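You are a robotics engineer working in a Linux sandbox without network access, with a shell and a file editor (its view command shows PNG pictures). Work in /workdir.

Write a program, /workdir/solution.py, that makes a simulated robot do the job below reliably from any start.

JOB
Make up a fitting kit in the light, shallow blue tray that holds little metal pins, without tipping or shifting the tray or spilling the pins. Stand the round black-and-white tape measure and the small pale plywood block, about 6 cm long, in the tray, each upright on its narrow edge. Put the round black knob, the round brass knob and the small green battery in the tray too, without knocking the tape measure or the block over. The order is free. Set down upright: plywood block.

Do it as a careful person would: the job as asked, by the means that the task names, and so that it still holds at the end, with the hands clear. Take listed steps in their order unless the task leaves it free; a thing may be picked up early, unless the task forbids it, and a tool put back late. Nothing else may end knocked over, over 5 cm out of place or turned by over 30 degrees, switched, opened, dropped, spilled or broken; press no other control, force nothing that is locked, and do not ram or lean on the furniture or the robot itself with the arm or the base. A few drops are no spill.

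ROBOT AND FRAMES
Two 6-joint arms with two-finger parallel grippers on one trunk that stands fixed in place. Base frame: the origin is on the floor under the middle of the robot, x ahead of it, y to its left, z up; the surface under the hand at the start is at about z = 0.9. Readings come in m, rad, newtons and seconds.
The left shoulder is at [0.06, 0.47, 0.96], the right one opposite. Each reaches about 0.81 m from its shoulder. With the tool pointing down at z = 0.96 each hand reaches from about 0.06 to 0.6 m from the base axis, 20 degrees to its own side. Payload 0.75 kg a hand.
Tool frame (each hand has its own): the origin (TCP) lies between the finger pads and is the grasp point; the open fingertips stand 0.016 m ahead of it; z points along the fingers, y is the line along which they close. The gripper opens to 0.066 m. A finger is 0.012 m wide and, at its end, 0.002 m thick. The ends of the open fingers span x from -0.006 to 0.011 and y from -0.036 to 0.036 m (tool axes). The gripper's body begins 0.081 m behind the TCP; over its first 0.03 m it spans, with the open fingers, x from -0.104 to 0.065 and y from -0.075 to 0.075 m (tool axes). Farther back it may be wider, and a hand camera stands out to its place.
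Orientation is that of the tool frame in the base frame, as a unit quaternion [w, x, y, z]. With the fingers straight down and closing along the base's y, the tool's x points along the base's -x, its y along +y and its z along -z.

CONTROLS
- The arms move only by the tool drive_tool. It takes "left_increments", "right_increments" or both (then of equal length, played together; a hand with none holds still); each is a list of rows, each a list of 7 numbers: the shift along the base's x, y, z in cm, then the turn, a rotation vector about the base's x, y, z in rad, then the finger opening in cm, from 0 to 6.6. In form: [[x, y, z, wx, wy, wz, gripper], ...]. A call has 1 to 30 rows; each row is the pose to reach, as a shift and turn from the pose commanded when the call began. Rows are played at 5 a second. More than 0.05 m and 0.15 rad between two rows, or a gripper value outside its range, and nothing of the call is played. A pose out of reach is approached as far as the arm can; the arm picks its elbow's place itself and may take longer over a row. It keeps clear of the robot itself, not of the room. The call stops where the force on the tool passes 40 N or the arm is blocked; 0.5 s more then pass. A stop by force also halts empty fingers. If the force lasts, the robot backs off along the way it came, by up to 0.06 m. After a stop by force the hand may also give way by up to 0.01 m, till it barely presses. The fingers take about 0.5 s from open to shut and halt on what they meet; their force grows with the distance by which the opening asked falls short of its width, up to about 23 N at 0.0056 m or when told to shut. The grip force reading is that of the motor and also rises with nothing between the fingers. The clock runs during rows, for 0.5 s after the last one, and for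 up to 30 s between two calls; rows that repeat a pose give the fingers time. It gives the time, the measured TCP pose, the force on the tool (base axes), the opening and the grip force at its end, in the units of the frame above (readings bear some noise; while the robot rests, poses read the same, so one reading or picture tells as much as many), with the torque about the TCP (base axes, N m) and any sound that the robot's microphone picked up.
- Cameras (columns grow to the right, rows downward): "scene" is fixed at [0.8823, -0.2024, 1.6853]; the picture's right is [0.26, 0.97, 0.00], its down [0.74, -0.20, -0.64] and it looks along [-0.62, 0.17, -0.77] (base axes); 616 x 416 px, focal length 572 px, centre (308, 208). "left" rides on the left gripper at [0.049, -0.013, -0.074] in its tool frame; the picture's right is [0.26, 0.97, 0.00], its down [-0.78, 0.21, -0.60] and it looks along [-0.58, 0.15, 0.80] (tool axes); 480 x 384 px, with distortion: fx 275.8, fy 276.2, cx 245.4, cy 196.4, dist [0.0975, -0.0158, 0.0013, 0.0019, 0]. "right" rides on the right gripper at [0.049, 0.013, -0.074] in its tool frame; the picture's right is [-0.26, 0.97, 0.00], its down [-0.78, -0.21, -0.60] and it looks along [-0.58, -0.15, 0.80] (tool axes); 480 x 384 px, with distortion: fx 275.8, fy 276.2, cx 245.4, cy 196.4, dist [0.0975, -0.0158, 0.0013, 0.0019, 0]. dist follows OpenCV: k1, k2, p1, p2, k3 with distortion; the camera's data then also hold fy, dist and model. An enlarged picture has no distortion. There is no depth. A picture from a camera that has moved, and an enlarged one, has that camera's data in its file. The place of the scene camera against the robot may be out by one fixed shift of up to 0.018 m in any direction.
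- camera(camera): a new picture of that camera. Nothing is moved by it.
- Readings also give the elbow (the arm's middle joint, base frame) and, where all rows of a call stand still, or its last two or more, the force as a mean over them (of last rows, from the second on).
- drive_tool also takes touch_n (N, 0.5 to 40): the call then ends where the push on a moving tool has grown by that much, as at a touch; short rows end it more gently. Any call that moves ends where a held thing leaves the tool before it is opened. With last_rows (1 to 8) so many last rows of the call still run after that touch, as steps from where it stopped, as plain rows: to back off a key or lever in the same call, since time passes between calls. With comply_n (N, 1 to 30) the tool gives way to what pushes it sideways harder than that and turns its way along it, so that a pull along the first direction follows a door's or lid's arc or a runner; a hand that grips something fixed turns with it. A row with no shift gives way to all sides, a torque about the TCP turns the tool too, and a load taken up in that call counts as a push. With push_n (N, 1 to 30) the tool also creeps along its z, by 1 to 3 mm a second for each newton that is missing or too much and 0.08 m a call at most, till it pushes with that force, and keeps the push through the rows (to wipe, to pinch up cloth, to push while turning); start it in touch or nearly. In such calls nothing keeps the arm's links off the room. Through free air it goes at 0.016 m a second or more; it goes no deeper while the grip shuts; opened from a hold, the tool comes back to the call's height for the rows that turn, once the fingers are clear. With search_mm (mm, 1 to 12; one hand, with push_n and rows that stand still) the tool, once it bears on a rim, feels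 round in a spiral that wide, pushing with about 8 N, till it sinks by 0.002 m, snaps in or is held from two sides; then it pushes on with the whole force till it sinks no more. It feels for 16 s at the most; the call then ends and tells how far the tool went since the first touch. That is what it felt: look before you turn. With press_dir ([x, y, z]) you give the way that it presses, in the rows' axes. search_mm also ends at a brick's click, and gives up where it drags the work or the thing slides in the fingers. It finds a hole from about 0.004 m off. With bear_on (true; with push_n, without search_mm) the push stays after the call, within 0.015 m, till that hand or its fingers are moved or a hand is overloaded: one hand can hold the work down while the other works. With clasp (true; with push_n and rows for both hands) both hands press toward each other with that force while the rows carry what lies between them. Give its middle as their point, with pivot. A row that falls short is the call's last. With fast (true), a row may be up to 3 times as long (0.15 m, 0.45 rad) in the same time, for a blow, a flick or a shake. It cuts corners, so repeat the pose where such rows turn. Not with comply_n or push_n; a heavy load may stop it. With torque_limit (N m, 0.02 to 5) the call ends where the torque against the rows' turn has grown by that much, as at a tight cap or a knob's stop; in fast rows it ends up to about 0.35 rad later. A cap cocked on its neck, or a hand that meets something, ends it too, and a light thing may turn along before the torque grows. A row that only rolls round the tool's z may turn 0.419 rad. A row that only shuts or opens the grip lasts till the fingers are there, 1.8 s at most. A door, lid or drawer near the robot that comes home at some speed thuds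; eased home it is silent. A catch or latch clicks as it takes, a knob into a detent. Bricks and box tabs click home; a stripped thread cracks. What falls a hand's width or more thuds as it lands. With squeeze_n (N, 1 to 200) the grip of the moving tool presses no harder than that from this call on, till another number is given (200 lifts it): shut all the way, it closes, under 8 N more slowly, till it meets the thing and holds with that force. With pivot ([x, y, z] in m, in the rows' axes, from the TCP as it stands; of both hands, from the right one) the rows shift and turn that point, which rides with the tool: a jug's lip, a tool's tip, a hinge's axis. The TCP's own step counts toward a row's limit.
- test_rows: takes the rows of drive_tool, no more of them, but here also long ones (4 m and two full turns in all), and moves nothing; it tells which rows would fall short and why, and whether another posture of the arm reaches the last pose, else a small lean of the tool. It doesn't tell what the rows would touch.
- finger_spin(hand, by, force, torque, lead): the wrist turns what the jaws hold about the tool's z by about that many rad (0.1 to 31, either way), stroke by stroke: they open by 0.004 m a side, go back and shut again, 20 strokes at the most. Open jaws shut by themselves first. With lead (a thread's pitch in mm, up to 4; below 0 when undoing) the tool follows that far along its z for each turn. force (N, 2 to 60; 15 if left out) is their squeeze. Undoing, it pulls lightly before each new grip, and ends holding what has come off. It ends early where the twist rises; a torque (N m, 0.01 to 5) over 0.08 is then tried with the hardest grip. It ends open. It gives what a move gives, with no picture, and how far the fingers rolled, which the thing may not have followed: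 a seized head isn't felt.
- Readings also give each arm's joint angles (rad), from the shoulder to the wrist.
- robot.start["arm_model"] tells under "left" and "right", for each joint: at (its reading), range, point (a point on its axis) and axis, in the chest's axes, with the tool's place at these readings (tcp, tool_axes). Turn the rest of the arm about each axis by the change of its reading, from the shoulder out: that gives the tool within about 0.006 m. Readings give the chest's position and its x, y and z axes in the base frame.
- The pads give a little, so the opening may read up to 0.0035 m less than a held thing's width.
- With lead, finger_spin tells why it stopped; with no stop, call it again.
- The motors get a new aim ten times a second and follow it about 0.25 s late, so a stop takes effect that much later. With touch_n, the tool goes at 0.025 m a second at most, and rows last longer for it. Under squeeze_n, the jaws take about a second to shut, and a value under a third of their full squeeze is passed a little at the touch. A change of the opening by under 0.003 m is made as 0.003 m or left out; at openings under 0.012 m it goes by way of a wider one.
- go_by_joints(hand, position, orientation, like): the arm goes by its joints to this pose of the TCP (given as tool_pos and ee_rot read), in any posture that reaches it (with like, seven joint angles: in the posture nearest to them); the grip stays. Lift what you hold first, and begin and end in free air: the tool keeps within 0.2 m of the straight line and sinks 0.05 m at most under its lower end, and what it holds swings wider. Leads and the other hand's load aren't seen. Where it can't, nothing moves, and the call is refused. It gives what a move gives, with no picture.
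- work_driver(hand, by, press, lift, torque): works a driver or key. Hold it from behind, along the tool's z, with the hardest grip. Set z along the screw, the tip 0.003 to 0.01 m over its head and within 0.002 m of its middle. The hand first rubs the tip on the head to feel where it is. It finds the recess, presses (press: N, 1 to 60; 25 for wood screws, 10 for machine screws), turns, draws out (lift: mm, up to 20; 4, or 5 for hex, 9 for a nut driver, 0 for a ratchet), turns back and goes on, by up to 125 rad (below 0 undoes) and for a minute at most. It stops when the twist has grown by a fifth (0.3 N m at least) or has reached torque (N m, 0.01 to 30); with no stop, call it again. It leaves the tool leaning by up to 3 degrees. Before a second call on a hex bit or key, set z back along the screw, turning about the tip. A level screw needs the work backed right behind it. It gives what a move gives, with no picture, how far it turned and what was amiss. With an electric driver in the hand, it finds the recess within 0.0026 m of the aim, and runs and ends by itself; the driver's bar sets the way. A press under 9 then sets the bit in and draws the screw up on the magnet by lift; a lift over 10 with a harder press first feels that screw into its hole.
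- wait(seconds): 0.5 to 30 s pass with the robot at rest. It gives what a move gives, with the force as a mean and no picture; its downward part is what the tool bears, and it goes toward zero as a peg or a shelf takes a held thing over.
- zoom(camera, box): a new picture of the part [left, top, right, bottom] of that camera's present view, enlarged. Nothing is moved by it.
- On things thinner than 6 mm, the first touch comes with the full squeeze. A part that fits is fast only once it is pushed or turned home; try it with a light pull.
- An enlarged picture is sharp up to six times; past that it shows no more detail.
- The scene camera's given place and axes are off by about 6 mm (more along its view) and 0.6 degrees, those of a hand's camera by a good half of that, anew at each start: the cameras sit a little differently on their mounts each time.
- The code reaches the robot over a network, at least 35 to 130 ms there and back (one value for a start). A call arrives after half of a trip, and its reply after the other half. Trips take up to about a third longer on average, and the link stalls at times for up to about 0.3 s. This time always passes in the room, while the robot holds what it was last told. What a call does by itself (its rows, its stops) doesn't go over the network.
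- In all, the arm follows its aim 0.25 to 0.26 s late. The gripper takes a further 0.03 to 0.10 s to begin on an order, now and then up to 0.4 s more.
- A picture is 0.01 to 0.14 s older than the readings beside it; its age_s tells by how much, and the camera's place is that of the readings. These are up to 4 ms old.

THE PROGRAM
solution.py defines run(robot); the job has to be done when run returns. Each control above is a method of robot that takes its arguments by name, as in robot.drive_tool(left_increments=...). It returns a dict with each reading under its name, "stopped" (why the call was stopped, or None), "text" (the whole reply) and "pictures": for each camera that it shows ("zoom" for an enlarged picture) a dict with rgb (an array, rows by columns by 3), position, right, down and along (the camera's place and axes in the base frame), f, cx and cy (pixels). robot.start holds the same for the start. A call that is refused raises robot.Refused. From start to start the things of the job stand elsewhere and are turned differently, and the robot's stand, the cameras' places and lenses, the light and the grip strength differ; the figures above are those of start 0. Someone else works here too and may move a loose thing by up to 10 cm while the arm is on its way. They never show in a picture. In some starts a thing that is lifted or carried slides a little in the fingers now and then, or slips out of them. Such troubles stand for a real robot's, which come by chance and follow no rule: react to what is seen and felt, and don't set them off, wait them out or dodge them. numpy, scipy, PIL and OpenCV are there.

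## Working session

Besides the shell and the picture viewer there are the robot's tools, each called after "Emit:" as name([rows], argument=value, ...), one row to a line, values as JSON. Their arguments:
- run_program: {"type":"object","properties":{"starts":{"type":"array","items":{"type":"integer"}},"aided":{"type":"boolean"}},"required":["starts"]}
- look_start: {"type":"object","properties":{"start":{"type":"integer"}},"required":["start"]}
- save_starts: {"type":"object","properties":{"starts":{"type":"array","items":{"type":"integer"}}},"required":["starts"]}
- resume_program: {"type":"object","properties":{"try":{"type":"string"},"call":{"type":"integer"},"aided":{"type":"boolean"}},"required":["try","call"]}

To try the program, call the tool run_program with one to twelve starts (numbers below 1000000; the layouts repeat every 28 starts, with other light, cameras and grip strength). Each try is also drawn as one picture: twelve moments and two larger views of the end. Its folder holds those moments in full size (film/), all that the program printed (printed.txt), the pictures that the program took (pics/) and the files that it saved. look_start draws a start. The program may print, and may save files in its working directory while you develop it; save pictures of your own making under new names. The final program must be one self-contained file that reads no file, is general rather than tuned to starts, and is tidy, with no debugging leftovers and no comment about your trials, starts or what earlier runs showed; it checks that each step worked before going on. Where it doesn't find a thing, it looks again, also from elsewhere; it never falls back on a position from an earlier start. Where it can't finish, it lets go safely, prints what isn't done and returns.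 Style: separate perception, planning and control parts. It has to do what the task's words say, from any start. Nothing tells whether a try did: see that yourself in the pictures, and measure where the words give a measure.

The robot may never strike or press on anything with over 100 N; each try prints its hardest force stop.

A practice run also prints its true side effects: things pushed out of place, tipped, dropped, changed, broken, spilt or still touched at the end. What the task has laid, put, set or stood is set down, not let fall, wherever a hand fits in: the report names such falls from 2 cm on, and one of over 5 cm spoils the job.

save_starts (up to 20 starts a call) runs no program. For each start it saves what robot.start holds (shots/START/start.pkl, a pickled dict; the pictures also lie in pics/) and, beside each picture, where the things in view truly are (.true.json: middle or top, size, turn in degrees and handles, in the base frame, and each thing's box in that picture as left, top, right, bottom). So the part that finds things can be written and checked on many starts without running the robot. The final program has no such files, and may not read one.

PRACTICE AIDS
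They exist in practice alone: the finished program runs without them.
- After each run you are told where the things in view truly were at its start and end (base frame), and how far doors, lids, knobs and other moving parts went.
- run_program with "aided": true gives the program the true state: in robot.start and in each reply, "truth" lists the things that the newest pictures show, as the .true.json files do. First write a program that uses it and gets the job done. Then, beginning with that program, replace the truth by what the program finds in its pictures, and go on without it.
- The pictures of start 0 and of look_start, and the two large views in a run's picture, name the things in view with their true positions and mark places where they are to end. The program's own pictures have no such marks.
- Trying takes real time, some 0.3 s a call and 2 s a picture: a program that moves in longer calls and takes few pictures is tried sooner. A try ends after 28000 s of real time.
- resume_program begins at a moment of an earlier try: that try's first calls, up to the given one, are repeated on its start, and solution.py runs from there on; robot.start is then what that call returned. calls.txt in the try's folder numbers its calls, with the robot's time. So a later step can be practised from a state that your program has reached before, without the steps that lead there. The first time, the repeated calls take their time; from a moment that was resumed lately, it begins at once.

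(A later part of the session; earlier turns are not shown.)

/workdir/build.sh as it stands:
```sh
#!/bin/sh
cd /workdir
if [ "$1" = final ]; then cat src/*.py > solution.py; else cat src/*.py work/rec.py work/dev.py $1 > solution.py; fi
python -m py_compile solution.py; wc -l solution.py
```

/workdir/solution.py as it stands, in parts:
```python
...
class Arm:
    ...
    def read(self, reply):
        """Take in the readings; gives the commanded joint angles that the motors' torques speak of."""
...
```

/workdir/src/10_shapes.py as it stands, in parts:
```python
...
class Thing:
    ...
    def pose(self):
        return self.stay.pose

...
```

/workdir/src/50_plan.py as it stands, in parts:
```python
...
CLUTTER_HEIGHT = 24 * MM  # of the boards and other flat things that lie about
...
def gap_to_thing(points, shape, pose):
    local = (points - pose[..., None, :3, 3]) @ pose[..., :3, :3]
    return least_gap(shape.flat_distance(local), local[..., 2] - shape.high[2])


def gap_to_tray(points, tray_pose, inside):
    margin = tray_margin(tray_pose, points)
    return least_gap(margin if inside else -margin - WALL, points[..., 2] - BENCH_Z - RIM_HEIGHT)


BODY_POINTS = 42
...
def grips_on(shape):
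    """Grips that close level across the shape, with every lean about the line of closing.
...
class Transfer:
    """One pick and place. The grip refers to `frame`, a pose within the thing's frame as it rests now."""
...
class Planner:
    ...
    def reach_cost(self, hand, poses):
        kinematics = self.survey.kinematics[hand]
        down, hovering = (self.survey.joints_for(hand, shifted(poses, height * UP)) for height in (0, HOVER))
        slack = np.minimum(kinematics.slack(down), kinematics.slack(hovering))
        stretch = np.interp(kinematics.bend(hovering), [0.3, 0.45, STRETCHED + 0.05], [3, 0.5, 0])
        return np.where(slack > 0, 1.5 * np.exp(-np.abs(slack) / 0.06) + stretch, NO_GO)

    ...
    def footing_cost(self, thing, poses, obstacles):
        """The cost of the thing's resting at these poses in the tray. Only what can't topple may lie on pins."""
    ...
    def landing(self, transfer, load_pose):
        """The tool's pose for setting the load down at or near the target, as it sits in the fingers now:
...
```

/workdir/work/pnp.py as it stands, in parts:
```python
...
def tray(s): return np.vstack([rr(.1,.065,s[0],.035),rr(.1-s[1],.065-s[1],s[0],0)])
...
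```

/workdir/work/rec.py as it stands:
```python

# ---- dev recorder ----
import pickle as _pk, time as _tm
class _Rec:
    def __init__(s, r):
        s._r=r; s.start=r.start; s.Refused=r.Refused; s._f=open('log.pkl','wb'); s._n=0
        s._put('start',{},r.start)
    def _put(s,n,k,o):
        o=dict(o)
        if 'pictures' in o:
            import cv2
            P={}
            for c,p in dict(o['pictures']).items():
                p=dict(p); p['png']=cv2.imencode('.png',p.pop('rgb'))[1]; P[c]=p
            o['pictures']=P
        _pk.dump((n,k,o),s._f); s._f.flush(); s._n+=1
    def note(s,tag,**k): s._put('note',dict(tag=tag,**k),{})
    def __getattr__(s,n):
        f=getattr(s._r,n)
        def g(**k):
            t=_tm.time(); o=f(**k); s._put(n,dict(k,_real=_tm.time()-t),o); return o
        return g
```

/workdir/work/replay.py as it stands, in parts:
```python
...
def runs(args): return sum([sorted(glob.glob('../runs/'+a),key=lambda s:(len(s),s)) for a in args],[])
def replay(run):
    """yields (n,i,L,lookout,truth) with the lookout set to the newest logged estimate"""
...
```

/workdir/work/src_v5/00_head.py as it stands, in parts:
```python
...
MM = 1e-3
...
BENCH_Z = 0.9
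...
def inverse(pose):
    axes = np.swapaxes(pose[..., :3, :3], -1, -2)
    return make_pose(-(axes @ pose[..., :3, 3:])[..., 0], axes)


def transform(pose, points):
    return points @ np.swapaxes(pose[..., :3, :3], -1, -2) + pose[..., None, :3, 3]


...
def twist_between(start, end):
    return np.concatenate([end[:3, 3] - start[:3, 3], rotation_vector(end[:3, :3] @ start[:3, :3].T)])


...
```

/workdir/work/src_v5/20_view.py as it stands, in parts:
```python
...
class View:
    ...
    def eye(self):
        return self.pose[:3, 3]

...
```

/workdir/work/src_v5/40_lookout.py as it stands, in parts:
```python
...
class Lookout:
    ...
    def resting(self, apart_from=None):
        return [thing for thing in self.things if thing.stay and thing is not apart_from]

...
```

```bash
cd /workdir/work; cat pt4.py; cat replay.py; sed -n 130,215p ../src/50_plan.py
```

```text
from plantest import *
for run in runs(sys.argv[1:]):
    for n,i,L,lk,T in replay(run):
        if L[i][0]=='note' and L[i][1]['tag']=='transfer': lk.pins.distances=L[i][1]['pins']*MM-1*MM; lk.job.survey.begin_stay(L[i][1]['source'],LEVEL_SPREAD)
    lk.overview=View(dec(L[-1][2])['pictures']['scene'],lk.bench_colours['scene'],lk.survey.camera_pose(('scene',None)))
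    lk.scene_view=lambda c,s:lk.overview; lk.map_bench(); pl=lk.job.planner
    th=lk.things[1]; print(th.stances.index(th.shape),tilt_of(th.pose)/DEG,tray_margin(lk.tray.pose,transform(th.pose,th.shape.corners))*1e3)
    pc=pl.pick_costs(th); print(np.round(pc[0].min(),1),np.round(pc.sum(0).min(),1))
    print(run[8:],play(lk,pl,np.random.default_rng(1)),flush=True)
from lib import *
class Fake:
    def __init__(s,st): s.start=st; s.queue=[]
    def camera(s,**k): return s.queue.pop(0)
    def zoom(s,**k): return s.queue.pop(0)
def dec(o):
    for p in o.get('pictures',{}).values():
        if 'rgb' not in p: p['rgb']=cv2.imdecode(p['png'],1)
    return o
def runs(args): return sum([sorted(glob.glob('../runs/'+a),key=lambda s:(len(s),s)) for a in args],[])
def replay(run):
    """yields (n,i,L,lookout,truth) with the lookout set to the newest logged estimate"""
    L=loadq(run)
    if len(L)<150: return
    r=Fake(dec(L[0][2])); job=Job(r); lk=job.lookout; sv=job.survey; n=-1; T={}; ready=False; by={t.name:t for t in [lk.tray]+lk.things}; lk.by=by; lk.job=job
    for i,(name,k,o) in enumerate(L):
        n+=name!='note'
        for x in o.get('truth',[]):
            if x['name'] in NAMES and 'centre' in x: T[NAMES[x['name']]]=x
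        if name=='drive_tool':
            for a in job.arms.values(): a.read(o)
        if name=='note' and k['tag']=='track':
            ready=True; sv.errors=k['errors'].copy(); sv.mounts=dict(k['mounts']); lk.finger_support=dict.fromkeys(HANDS,2)
            for t in by.values(): t.stay=None
            for a,(s,P,c) in k['est'].items(): by[a].shape=by[a].stances[s]; by[a].stay=Stay(P,P,None,c)
            lk.off=(lk.tray.pose-tpose(T['tray']))[:3,3] if 'tray' in T else np.zeros(3)
        if name=='note' and k['tag']=='transfer': cur=k
        if name=='note' and k['tag']=='open':
            a=job.arms[k['hand']]
            if k['to']==0: a.load=by[cur['name']]; a.load.stay=None; a.load_pose=inverse(cur['grip']); lk.grip=cur['grip']
            else: a.load=None
        if ready: yield n,i,L,lk,T
def showfit(v,shape,pose,oc,size=300,label=''):
    ol=v.outline(shape,pose,oc); mid=transform(pose,shape.middle[None])[0]; c=v.project(mid); sc=v.pixels_per_metre(mid); r=min(sc*shape.radius*1.25,230); k=size/2/r
    tol=max(1,.5*MM*sc); im=cv2.warpAffine(np.clip(v.image**.7*[210,200,190],0,255).astype(np.uint8),np.array([[k,0,size/2-k*c[0]],[0,k,size/2-k*c[1]]]),(size,size),flags=cv2.INTER_CUBIC)
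    if len(ol.pixels):
        off,f=v.edge_offsets(ol,int(2*tol+.5))
        for u,a,b in zip(ol.pixels,off,f): cv2.circle(im,tuple(((u-c)*k+size/2).round().astype(int)),1,(0,255,0) if b and abs(a)<1.2*tol else (255,200,0) if b else (255,0,0),-1)
    cv2.putText(im,label,(2,12),0,.42,(255,255,0),1); return im
            ground = np.full(swept.shape[:2], BENCH_Z + height)
            for thing in obstacles:
                over = thing.shape.flat_distance(transform(inverse(level_pose(thing.middle, yaw_of(thing.pose))), swept)) < beside
                ground[over] = np.maximum(ground[over], transform(thing.pose, thing.shape.corners)[:, 2].max())
            needed = ndimage.maximum_filter1d(heights + np.maximum(ground + above - swept[..., 2], 0).max(1), 3)
            poses[:, 2, 3] = np.minimum(np.maximum.accumulate(needed), np.maximum.accumulate(needed[::-1])[::-1])
            joints = survey.joints_for(hand, poses)
            if kinematics.slack(joints).min() > -0.06 and np.abs(np.diff(joints, axis=0)).max() < 0.4:
                stretch = np.maximum(STRETCHED - kinematics.bend(joints), 0).mean()
                paths.append((poses[:, 2, 3].max() + 0.25 * length(track - line).max() + 0.2 * stretch, poses))
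        if paths:
            return min(paths, key=lambda path: path[0])[1]
    return None


def viewing_poses(survey, hand, target):
    """Tool poses within reach, well above the bench, from which the target shows between the open fingers."""
    eye = survey.mounts[hand][:3, 3]
    sight = np.array([12, 0, 16]) * MM - eye
    turns, leans, distances = grid(np.arange(-75, 76, 15) * DEG, np.arange(-20, 36, 7) * DEG, np.arange(0.22, 0.37, 0.03)).T
    axes = tool_axes(bearing(target - survey.kinematics[hand].shoulder) + turns, leans)
    poses = make_pose(target - (axes @ (eye + distances[:, None] * sight / length(sight))[..., None])[..., 0], axes)
    easy = (survey.slack(hand, poses) > 0.1) & (survey.bend(hand, poses) > STRETCHED)
    return poses[easy & (poses[:, 2, 3] > BENCH_Z + 0.125) & (poses[:, 0, 3] > 0.22)]


def most_telling(survey, hand, poses, tray, pins):
    """The viewing pose that would tell most about the arm's errors and about the unseen part of the tray's floor."""
    unseen = pins.cells[::4, ::4][pins.seen[::4, ::4] == 0]
    worths = []
    for pose, joints in zip(poses, survey.joints_for(hand, poses)):
        eye = transform(inverse(tray.pose) @ pose, survey.mounts[hand][None, :3, 3])[0]
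        noise = np.repeat([1 * MM, 0.4 * DEG], 3) * (length(eye) / 0.25) ** 2
        doubt = survey.doubt((hand, joints), tray.stay) / np.outer(noise, noise)
        worths.append(np.linalg.slogdet(np.eye(6) + doubt)[1] + 0.01 * (TRAY_WALLS.entry(eye, unseen) > 1).sum())
    return poses[np.argmax(worths)]


# ======================================================================================
# Planning, part 2: where in the tray each thing goes, in which grip and in what order.
# ======================================================================================

@dataclass(eq=False)
class Transfer:
    """One pick and place. The grip refers to `frame`, a pose within the thing's frame as it rests now."""
    thing: Thing
    frame: np.ndarray
    grip: Grip
    target: np.ndarray
    into_tray: bool

    @property
    def source(self):
        return resting_pose(self.thing) @ self.frame


class Spots:
    """Ways to set one thing down: for each a grip, a pose, a cost, the outline of hand and thing,
    and what each of the waiting things adds to the cost for as long as it stays where it is."""

    def __init__(self, shape, grips, poses, costs, waiting):
        self.grips, self.poses, self.costs = grips, poses, costs
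        outlines = np.array([np.vstack([grip.points, shape.ground_plan()]) for grip in grips_on(shape)])
        self.points = transform(poses, outlines[grips]).astype(np.float32)
        self.waiting_costs = {other: risk(gap_to_thing(self.points, other.shape, np.float32(other.pose))) for other in waiting}


@dataclass(eq=False)
class Step:
    """One thing's part in a layout, which is a list of steps in their order."""
    thing: Thing
    grip: Grip
    pose: np.ndarray
    cost: float


class LayoutSearch:
    """Looks for an order, and for each thing a grip and a pose in the tray, that all go together.
    A thing that has no place is left out."""

    def __init__(self, planner, things):
        self.planner, self.things, self.random = planner, things, planner.random
        self.fixed = [other for other in planner.lookout.resting() if other not in things]
        self.pick_costs = {thing: planner.pick_costs(thing) for thing in things}
        self.stopovers = {thing: planner.stopovers(thing, thing.shape) for thing in things}
```

```bash
cd /workdir/work; cat > pt5.py <<'E'
from replay import *
for run in runs(sys.argv[1:2]):
    tr=None
    for n,i,L,lk,T in replay(run):
        if L[i][0]!='note': continue
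        k=L[i][1]
        if k['tag']=='transfer':
            lk.pins.distances=k['pins']*MM-1*MM; cur=k
            th=lk.by[k['name']]; pl=lk.job.planner
            g=min((g for g in grips_on(th.shape) if g.hand==k['hand']),key=lambda g:np.abs(g.pose-k['grip']).sum())
            tr=Transfer(th,np.eye(4),g,k['target'],k['into'])
            P=k['target'][None]; pts=transform(P,g.points); others=lk.resting(th)
            kin=lk.survey.kinematics[g.hand]
            print(n,k['name'],k['hand'],'reach',pl.reach_cost(g.hand,P@g.pose).round(1),'traygap',(gap_to_tray(pts,lk.tray.pose,k['into'])*1e3).round(1),'body',((pts[:,:BODY_POINTS,2].min(1)-BENCH_Z-CLUTTER_HEIGHT)*1e3).round(1),'others',[(o.name[:5],(gap_to_thing(pts,o.shape,o.pose)*1e3).round(1)[0]) for o in others],'foot',pl.footing_cost(th,P,others).round(1))
        if k['tag']=='load' and tr and tr.thing.name==sys.argv[2]:
            print('  ',n,'landing',pl.landing(tr,k['load']) is not None, twist_between(np.eye(4),inverse(tr.grip.pose@k['load']))*[1e3,1e3,1e3,57,57,57])
E
PYTHONPATH=. python pt5.py 017_start223 'plywood block' 2>&1 | cut -c1-260
```

```text
Traceback (most recent call last):
  File "/workdir/work/pt5.py", line 1, in <module>
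    from replay import *
  File "/workdir/work/replay.py", line 1, in <module>
    from lib import *
  File "/workdir/work/lib.py", line 2, in <module>
    for _f in sorted(_g.glob('/workdir/src/*.py')): exec(compile(open(_f).read(),_f,'exec'))
                                                    ~~~~^^^^^^^^^^^^^^^^^^^^^^^^^^^^^^^^^^^^
  File "/workdir/src/00_head.py", line 14, in <module>
    import cv2
ModuleNotFoundError: No module named 'cv2'
```

```bash
cd /workdir/work; echo $PYTHONPATH; python pt5.py 017_start223 'plywood block' 2>&1 | cut -c1-260
```

```text
63 battery left reach [0.1] traygap [9.6] body [18.4] others [('tape ', np.float64(231.2)), ('plywo', np.float64(140.4)), ('brass', np.float64(358.2)), ('black', np.float64(93.2))] foot [0.7]
116 black knob left reach [0.1] traygap [9.4] body [18.3] others [('tape ', np.float64(227.3)), ('plywo', np.float64(87.4)), ('batte', np.float64(12.4)), ('brass', np.float64(377.2))] foot [0.4]
172 brass knob right reach [0.3] traygap [9.8] body [22.6] others [('tape ', np.float64(229.7)), ('plywo', np.float64(165.8)), ('batte', np.float64(16.8)), ('black', np.float64(38.7))] foot [0.9]
227 plywood block left reach [0.] traygap [3.7] body [14.7] others [('tape ', np.float64(285.5)), ('batte', np.float64(41.0)), ('brass', np.float64(7.1)), ('black', np.float64(83.2))] foot [0.9]
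   246 landing False [-0.1 -0.1 -3.4 -0.2  0.3  0.5]
   251 landing True [ 0.5  0.  -3.1  0.2  0.3 -0.4]
   261 landing False [ 0.1 -0.2 -4.1 -0.1  0.3  0.1]
281 plywood block left reach [0.] traygap [3.7] body [14.7] others [('tape ', np.float64(285.8)), ('batte', np.float64(41.3)), ('brass', np.float64(7.1)), ('black', np.float64(83.5))] foot [0.9]
   302 landing False [ 1.1 -0.1 -2.8 -0.2 -0.   0.1]
   307 landing True [ 0.   0.  -0.5  0.   0.5 -0.1]
   317 landing True [-0.8 -0.1 -0.1 -0.1  1.   0.1]
335 plywood block left reach [0.] traygap [3.7] body [14.7] others [('tape ', np.float64(285.9)), ('batte', np.float64(41.3)), ('brass', np.float64(7.1)), ('black', np.float64(83.5))] foot [0.9]
   357 landing True [ 0.3  0.1 -0.8  0.1  0.1  0.1]
   362 landing True [ 3.3  0.2  1.2 -0.2  0.1 -0.5]
   372 landing True [ 3.1  0.1  2.2 -0.6  0.3 -0.6]
390 tape measure right reach [0.5] traygap [7.6] body [49.5] others [('plywo', np.float64(10.6)), ('batte', np.float64(23.5)), ('brass', np.float64(23.6)), ('black', np.float64(43.2))] foot [0.9]
```

```bash
cd /workdir; ./build.sh final; cat > work/unused.py <<'E'
import ast,re,collections
s=open('/workdir/solution.py').read(); t=ast.parse(s)
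words=collections.Counter(re.findall(r'[A-Za-z_]\w*',s))
for n in ast.walk(t):
    if isinstance(n,(ast.FunctionDef,ast.ClassDef)) and words[n.name]<2: print('def',n.name)
    if isinstance(n,ast.Name) and isinstance(n.ctx,ast.Store) and words[n.id]<2: print('var',n.id,n.lineno)
    if isinstance(n,ast.Attribute) and isinstance(n.ctx,ast.Store) and words[n.attr]<2: print('attr',n.attr)
    if isinstance(n,ast.alias) and words[(n.asname or n.name)]<2: print('imp',n.name)
    if isinstance(n,ast.FunctionDef):
        st={x.id for x in ast.walk(n) if isinstance(x,ast.Name) and isinstance(x.ctx,ast.Store)}|{a.arg for a in n.args.args}
        ld={x.id for x in ast.walk(n) if isinstance(x,ast.Name) and isinstance(x.ctx,ast.Load)}
        u=st-ld-{'_','self'}
        if u: print('local',n.name,u)
loads={x.attr for x in ast.walk(t) if isinstance(x,ast.Attribute) and isinstance(x.ctx,ast.Load)}|{x.id for x in ast.walk(t) if isinstance(x,ast.Name) and isinstance(x.ctx,ast.Load)}
for n in ast.walk(t):
    if isinstance(n,ast.FunctionDef) and n.name not in loads and not n.name.startswith('__'): print('never loaded',n.name)
    if isinstance(n,ast.Attribute) and isinstance(n.ctx,ast.Store) and n.attr not in loads: print('attr never loaded',n.attr)
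print(max(map(len,s.splitlines())))
E
python work/unused.py; grep -n -i -E "truth|open\(|pickle|debug|trial|start [0-9]|print\(" solution.py
```

```text
1937 solution.py
never loaded run
142
1753:        print(f"Setback: {setback}.")
1937:    print(f"Not done: {', '.join(left_over)}." if left_over else "The kit is complete.")
```

```bash
cd /workdir; cat src/40_lookout.py
```

```text
# ======================================================================================
# Perception, part 3: taking pictures and keeping track of the tray, its pins and the things.
# ======================================================================================

WORK_AREA = grid([0.34, 0.6], [0.0, 0.26, -0.26, 0.52, -0.52], [BENCH_Z])  # centres of squares that cover the arms' reach
WORK_SPAN = 0.13
GOOD_MATCH, FAIR_MATCH = 0.72, 0.45
LEAST_CREDIT = 0.67
LEVEL_SPREAD = [0.05, 0.05, 0.3 * MM, 0.2 * DEG, 0.2 * DEG, 0.5]
LOOSE_SPREAD = [0.05, 0.05, 4 * MM, 6 * DEG, 6 * DEG, 0.5]
NUDGE_SPREAD = [1.5 * MM, 1.5 * MM, 0.3 * MM, 0.2 * DEG, 0.2 * DEG, 0.8 * DEG]
SET_DOWN_SPREAD = [3 * MM, 3 * MM, 1.5 * MM, 4 * DEG, 4 * DEG, 4 * DEG]
SLID_SPREAD = [3.5 * MM, 0.5 * MM, 4.5 * MM, 0.7 * DEG, 0.4 * DEG, 1 * DEG]  # this and the next in the tool's axes
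SWUNG_SPREAD = [4 * MM, 0.5 * MM, 4 * MM, 1 * DEG, 8 * DEG, 1.5 * DEG]
LEAST_DOUBT = np.diag(np.square([0.7 * MM] * 3 + [0.7 * DEG] * 3))
PAD = np.array([2.5, 0, 6]) * MM  # the middle of the finger pads in the tool's frame
TRAY_WALLS = tray_walls()
HAND_BODIES = {hand: hand_body(hand) for hand in HANDS}


def bench_colour_of(picture):
    pixels = picture["rgb"][::2, ::2].reshape(-1, 3).astype(float)
    warm = pixels[(pixels[:, 0] > pixels[:, 2]) & (pixels[:, 2] > 0.65 * pixels[:, 0])]
    pixels = warm if len(warm) > 1000 else pixels
    ranked = pixels[np.argsort(pixels.sum(1))]
    return np.median(ranked[int(0.6 * len(ranked)):int(0.9 * len(ranked))], axis=0)


def best_fit(view, shape, guess, doubt, others):
    """Fit close to the guess and, unless that is plainly right, also more widely and from either side of it."""
    units = np.repeat([1, shape.radius], 3)
    variances, directions = np.linalg.eigh(doubt * np.outer(units, units))
    spreads = np.sqrt(np.maximum(variances, 0))
    best = fit_shape(view, shape, guess, doubt, others, np.clip(2 * spreads[-1], 3 * MM, 5 * MM))
    for k, side in ((5, 0), *((k, side) for k in (5, 4, 3) for side in (1.3, -1.3))):
        if best.least_support > 0.95 or spreads[k] < 2.5 * MM:
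            break
        start = twisted(guess, side * spreads[k] * directions[:, k] / units)
        match = fit_shape(view, shape, start, doubt, others, min(2 * spreads[-1], 0.3 * shape.radius))
        match = fit_shape(view, shape, match.pose, doubt, others, 0.07 * shape.radius)
        if match.quality > best.quality + 0.01:
            best = match
    return best


def tray_margin(tray_pose, points):
    """How far the points are inside the tray's walls, seen from above."""
    local = (points - tray_pose[:3, 3]) @ tray_pose[:3, :2]
    return np.minimum(TRAY_HALF[0] - np.abs(local[..., 0]), TRAY_HALF[1] - np.abs(local[..., 1])) - WALL


class FloorMap:
    """What lies on a level patch of ground, cell by cell, as far as pictures have shown it."""

    def __init__(self, half_size, height, step):
        self.step, self.half_size = step, np.array(half_size)
        ranges = [np.arange(-half, half + step / 2, step) for half in half_size]
        self.cells = grid(*ranges, [height]).reshape(len(ranges[0]), -1, 3)
        self.seen, self.marked = np.zeros((2,) + self.cells.shape[:2])
        self.distances = np.zeros(self.cells.shape[:2])

    def update(self, view, pose, others, find_marks):
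        """Add a picture. The newer and the sharper it is, the more it counts."""
        points = transform(pose, self.cells)
        shows = view.shows(points.reshape(-1, 3), others).reshape(self.seen.shape)
        shows = ndimage.binary_erosion(shows, iterations=2, border_value=1)
        marks = find_marks(view.sample(view.project(points)), shows)
        rays = points[shows] - view.eye
        weights = np.minimum(view.focal[0] * self.step * rays[:, 2] ** 2 / length(rays) ** 3, 1) ** 2
        self.seen[shows] = 0.8 * self.seen[shows] + weights
        self.marked[shows] = 0.8 * self.marked[shows] + weights * marks[shows]
        doubtful = ndimage.binary_opening(self.marked > 0.35 * self.seen) | ndimage.binary_erosion(self.seen == 0, iterations=8)
        self.distances = ndimage.distance_transform_edt(np.pad(~doubtful, 1, constant_values=doubtful.any()))[1:-1, 1:-1] * self.step

    def room(self, pose, points):
        """How far the points are from anything that lies there, or might lie there unseen."""
        local = (points - pose[:3, 3]) @ pose[:3, :2]
        cells = np.clip(np.round((local + self.half_size) / self.step), 0, np.array(self.seen.shape) - 1).astype(int)
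        return self.distances[cells[..., 0], cells[..., 1]]


def find_pins(colours, shows):
    """Pins are sharp-edged specks, paler or greyer than the smooth blue floor, and wider than the glints along its walls."""
    red = colours[..., 0][tuple(ndimage.distance_transform_edt(~shows, return_distances=False, return_indices=True))]
    floor = ndimage.grey_opening(ndimage.grey_closing(red, 3), 17)
    edges = ndimage.gaussian_gradient_magnitude(np.log(red + 0.08), 0.8) > 0.09
    specks = (red > 1.5 * floor + 0.1) | (ndimage.binary_closing(edges, iterations=3) & (red > floor))
    return ndimage.binary_dilation(np.pad(specks[9:-9, 9:-9], 9), iterations=9, mask=specks)


def find_clutter(colours, shows):
    """Anything that is not the bench's colour, and the edges of boards that are. Thin stains don't count."""
    grey = ndimage.grey_closing(colours.mean(-1), 4)
    edges = ndimage.gaussian_gradient_magnitude(np.log(grey + 0.05), 0.8) > 0.05
    return ndimage.binary_dilation(edges & shows) | ~has_colour(colours, "wood") | (grey < 0.6)


class Lookout:
    def __init__(self, robot, survey, arms):
        self.robot, self.survey, self.arms = robot, survey, arms
        self.tray, self.things = Thing("tray", [tray_shape()]), kit_things()
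        self.pins = FloorMap(TRAY_HALF - 5 * MM, FLOOR_HEIGHT + 3 * MM, 1 * MM)
        self.bench = None
        self.bench_colours = {camera: bench_colour_of(robot.start["pictures"][camera]) for camera in ("scene", *HANDS)}
        self.finger_support = dict.fromkeys(HANDS, 0.5)
        self.overview = View(robot.start["pictures"]["scene"], self.bench_colours["scene"], survey.scene_pose)

    def resting(self, apart_from=None):
        return [thing for thing in self.things if thing.stay and thing is not apart_from]

    def in_tray(self, thing):
        return bool(thing.stay and tray_margin(self.tray.pose, thing.middle) > 4 * MM
                    and tray_margin(self.tray.pose, transform(thing.pose, thing.shape.corners)).min() > -WALL)

    def occluders(self, thing):
        walls = [(TRAY_WALLS, self.tray.pose)] if self.tray.stay and thing is not self.tray else []
        loads = [(arm.load.shape, arm.pose @ arm.load_pose) for arm in self.arms.values() if arm.load not in (None, thing)]
        return walls + loads + [(other.shape, other.pose) for other in self.resting(thing)]

    def view_of(self, picture, camera):
        source = (camera, self.arms[camera].joints if camera in HANDS else None)
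        fixtures = [(finger_pair(arm.width), arm.pose) for arm in self.arms.values()]
        for hand, arm in self.arms.items():
            if hand != camera:
                fixtures += [(HAND_BODIES[hand], arm.pose), (arm_links(*arm.kinematics.chain(arm.joints)[1][1:4]), np.eye(4))]
        return View(picture, self.bench_colours[camera], self.survey.camera_pose(source), source, fixtures)

    def hand_view(self, hand):
        """A new picture from the hand. Where the open fingers show well, they tell how the camera is mounted."""
        picture = self.robot.camera(camera=hand)["pictures"][hand]
        if self.arms[hand].width > FULL_OPENING - 2 * MM:
            view = View(picture, self.bench_colours[hand], self.survey.mounts[hand])
            doubt = np.diag(np.square([3 * MM] * 3 + [0.15 * DEG] * 3))
            match = best_fit(view, finger_pair(self.arms[hand].width), np.eye(4), doubt, ())
            if match.support > self.finger_support[hand] + 0.02:
                self.finger_support[hand], self.survey.mounts[hand] = match.support, inverse(match.pose) @ view.pose
        return self.view_of(picture, hand)

    def scene_view(self, centre, span):
        """An enlarged scene picture of what is within `span` of the centre; None if that is out of its sight."""
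        self.overview.pose = self.survey.camera_pose(("scene", None))
        pixels, size = self.overview.project(centre + grid([-span, span], [-span, span], [-0.01, 0.06])), self.overview.size
        low, high = np.maximum(pixels.min(0), 0), np.minimum(pixels.max(0), size)
        if (high - low < 10).any():
            return None
        extent = np.round(size * max(((high - low) / size).max(), 1 / 5.5))
        corner = np.clip(np.round((low + high - extent) / 2), 0, size - extent)
        reply = self.robot.zoom(camera="scene", box=[int(edge) for edge in (*corner, *(corner + extent))])
        return self.view_of(reply["pictures"]["zoom"], "scene")

    def close_up(self, shape, pose):
        return self.scene_view(pose[:3, 3], shape.radius + 0.01)

    def over_tray(self, thing, pose):
        return bool(thing is not self.tray and self.tray.stay and tray_margin(self.tray.pose, pose[:3, 3]) > 0)

    def credit(self, thing, match):
        """How far a match at a new place may be believed. Edges that run only one way are likely something else's,
        and a thing neither hangs in the air nor, outside the tray, leans."""
        height = transform(match.pose, match.shape.corners)[:, 2].min() - BENCH_Z
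        oddness = max(tilt_of(match.pose) / ((12 if self.over_tray(thing, match.pose) else 4.5) * DEG), abs(height) / (28 * MM))
        return match.quality - (match.support - match.least_support) / 2 - np.interp(oddness, [1, 2.5], [0, 0.25])

    def settle_on(self, thing, fits, level=False):
        """Begin a new stay of the thing where these (view, match) have it."""
        for _, match in fits:
            if thing is self.tray and thing.stay and match.pose[:3, 0] @ thing.pose[:3, 0] < 0:
                match.pose = match.pose @ level_pose((0, 0, 0), np.pi)
        thing.shape, pose = fits[0][1].shape, fits[0][1].pose
        expected = level_pose([*pose[:2, 3], BENCH_Z + FLOOR_HEIGHT * self.over_tray(thing, pose)], yaw_of(pose))
        thing.stay = self.survey.begin_stay(expected, LEVEL_SPREAD if level or thing is self.tray else LOOSE_SPREAD)
        for view, match in fits:
            self.survey.add(view, thing.stay, match)

    def confirm(self, thing, view, may_have_moved=True):
        """Whether the thing shows about where it should be; None if the picture can't tell.
        Outlines are hard to make out in the tray, and black ones against anything dark."""
        others = self.occluders(thing)
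        if view is None:
            return None
        view.pose = self.survey.camera_pose(view.source)
        if not view.can_tell(thing.shape, thing.pose, others):
            return None
        doubt = self.survey.doubt(view.source, thing.stay) + LEAST_DOUBT
        match = best_fit(view, thing.shape, thing.pose, 3 * doubt, others)
        if match.quality < GOOD_MATCH:
            return None if match.quality > FAIR_MATCH and (thing.shape.colour == "black" or self.over_tray(thing, thing.pose)) else False
        misfit = twist_between(thing.pose, match.pose)
        if misfit @ np.linalg.solve(doubt + match_doubt(view, match), misfit) < 30:
            self.survey.add(view, thing.stay, match)
        elif self.credit(thing, match) < LEAST_CREDIT:
            return False
        elif may_have_moved:
            self.settle_on(thing, [(view, match)])
        else:
            return None
        return True

    def examine(self, thing, find, hand_views, doubt):
        """Fit a find anew, in a close-up and in those hand views that can tell. Gives its worth and the (view, match).
        Much on a bench looks like wood from one side, so for wood every view has to agree."""
        others, views = self.occluders(thing), [self.close_up(find.shape, find.pose), *hand_views]
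        fits = [(view, best_fit(view, find.shape, find.pose, doubt, others))
                for view in views if view and view.can_tell(find.shape, find.pose, others)]
        good = [(view, match) for view, match in fits if self.credit(thing, match) > LEAST_CREDIT and match.share_in_view > 0.45]
        if not good or (find.shape.colour == "wood" and len(good) < len(fits)):
            return 0.0, []
        discord = length((good[0][1].pose - good[-1][1].pose)[:3] @ [*find.shape.middle, 1])
        return np.mean([self.credit(thing, match) for _, match in fits]) - np.interp(discord, [12 * MM, 30 * MM], [0, 0.5]), good

    def search(self, thing, places, span, level=False):
        """Look for the thing around the centre of each (view, centre); with `level`, only upright on the bench."""
        places = [(view, centre) for view, centre in places if view]
        for view, _ in places:
            view.pose = self.survey.camera_pose(view.source)
        others, stances = self.occluders(thing), thing.stances[:1] if level else thing.stances
        finds = [find for view, centre in places for find in search_for_shape(view, stances, centre, span, others)]
        hand_views = [view for view, _ in places if view.source[0] != "scene"]
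        best, examined = (FAIR_MATCH, []), []
        for find in sorted(finds, key=lambda find: -self.credit(thing, find)):
            if len(examined) == 6 or self.credit(thing, find) < 0.3 or best[0] > max(0.9, self.credit(thing, find)):
                break
            if not any(find.repeats(other) for other in examined):
                examined.append(find)
                best = max(best, self.examine(thing, find, hand_views, FOUND_DOUBT if level else TUMBLED_DOUBT), key=lambda pair: pair[0])
        if best[1]:
            self.settle_on(thing, best[1], level)
        return bool(best[1])

    def search_bench(self, things, level=False):
        """Look for these things all over the work area with the scene camera."""
        places = [(self.scene_view(centre, WORK_SPAN + 0.05), centre) for centre in WORK_AREA] if things else []
        return [thing for thing in things if not self.search(thing, places, WORK_SPAN, level)]

    def track(self, thing, hand_view=None, closely=False):
        """Bring a thing's pose up to date; gives whether it is still where it was, as far as can be told.
        With a hand in the way, a small thing is not searched for, and is reported missing from a place only once.
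        With `closely`, unless the hand's view bears it out, every stance is tried anew: from one side, some look alike."""
        shape, stay = thing.shape, thing.stay
        scene_view, centre = self.close_up(shape, stay.pose), np.append(stay.pose[:2, 3], BENCH_Z)
        verdicts = [self.confirm(thing, scene_view)]
        verdicts.append(self.confirm(thing, hand_view, may_have_moved=not verdicts[0]))
        if thing is self.tray:
            for view, verdict in zip((scene_view, hand_view), verdicts):
                if verdict:
                    self.pins.update(view, thing.pose, self.occluders(None), find_pins)
        if closely and not verdicts[1]:
            verdicts.append(self.search(thing, [(scene_view, centre), (hand_view, centre)], 20 * MM) or None)
        if False in verdicts and True not in verdicts:
            stay.confirmed, stay.misses = False, stay.misses + 1
            if hand_view is None or thing is self.tray:
                self.search(thing, [(self.scene_view(centre, WORK_SPAN + shape.radius), centre), (hand_view, centre)], WORK_SPAN)
            if thing.stay is stay:
                return stay.misses > 1
        change = twist_between(stay.pose, thing.pose) * np.repeat([1, 0 if shape.symmetry == ROUND else shape.radius], 3)
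        return thing.shape is shape and length(change) < 5 * MM

    def track_all(self, hand=None):
        """Track the tray and every resting thing; gives those that are no longer where they were."""
        hand_view = self.hand_view(hand) if hand else None
        return [thing for thing in (self.tray, *self.resting()) if not self.track(thing, hand_view)]

    def fit_load(self, arm, views, spread):
        """How well the views bear out that the load has moved in the fingers by about this spread; and its pose if so."""
        shape, pose, supports = arm.load.shape, arm.pose @ arm.load_pose, []
        to_load = lever(pose[:3, 3] - transform(arm.pose, PAD[None])[0]) @ np.kron(np.eye(2), arm.pose[:3, :3])
        doubt = to_load @ np.diag(np.square(spread)) @ to_load.T
        for view in views:
            match = best_fit(view, shape, pose, doubt + LEAST_DOUBT, self.occluders(arm.load))
            supports.append(match.support if match.share_in_view > 0.2 else 0.0)
            if supports[-1] > GOOD_MATCH:
                gain = doubt @ np.linalg.inv(doubt + match_doubt(view, match) + LEAST_DOUBT * (view.source[0] == "scene"))
                pose, doubt = twisted(pose, gain @ twist_between(pose, match.pose)), doubt - gain @ doubt
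        return np.mean(supports), pose

    def track_load(self, arm):
        """See how the thing sits in the fingers now. It may have slid; a swing has to show plainly to be believed."""
        views = [view for view in (self.close_up(arm.load.shape, arm.pose @ arm.load_pose), self.hand_view(arm.hand)) if view]
        (slid_support, slid), (swung_support, swung) = (self.fit_load(arm, views, spread) for spread in (SLID_SPREAD, SWUNG_SPREAD))
        arm.load_pose = inverse(arm.pose) @ (swung if swung_support > slid_support + 0.08 else slid)

    def expect(self, thing, pose):
        """Note that the thing has been let go at this pose, and that the tray may have felt it."""
        thing.stay = self.survey.begin_stay(pose, SET_DOWN_SPREAD)
        tray_pose = level_pose([*self.tray.pose[:2, 3], BENCH_Z], yaw_of(self.tray.pose))
        self.tray.stay = self.survey.begin_stay(tray_pose, NUDGE_SPREAD)

    def map_bench(self):
        """See anew what lies on the bench."""
        self.bench = FloorMap(np.abs(WORK_AREA[:, :2]).max(0), BENCH_Z, 2.5 * MM)
        for centre in WORK_AREA[:3]:
            view = self.scene_view(centre + [0.05, 0, 0], WORK_SPAN + 0.05)
            if view:
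                self.bench.update(view, np.eye(4), self.occluders(None), find_clutter)
```

```bash
cd /workdir; cp solution.py work/final_v3.py; rm -rf work/src_v6; cp -r src work/src_v6; md5sum solution.py
```

```text
eadb68d88238277d6a3b9116297bcf3d  solution.py
```

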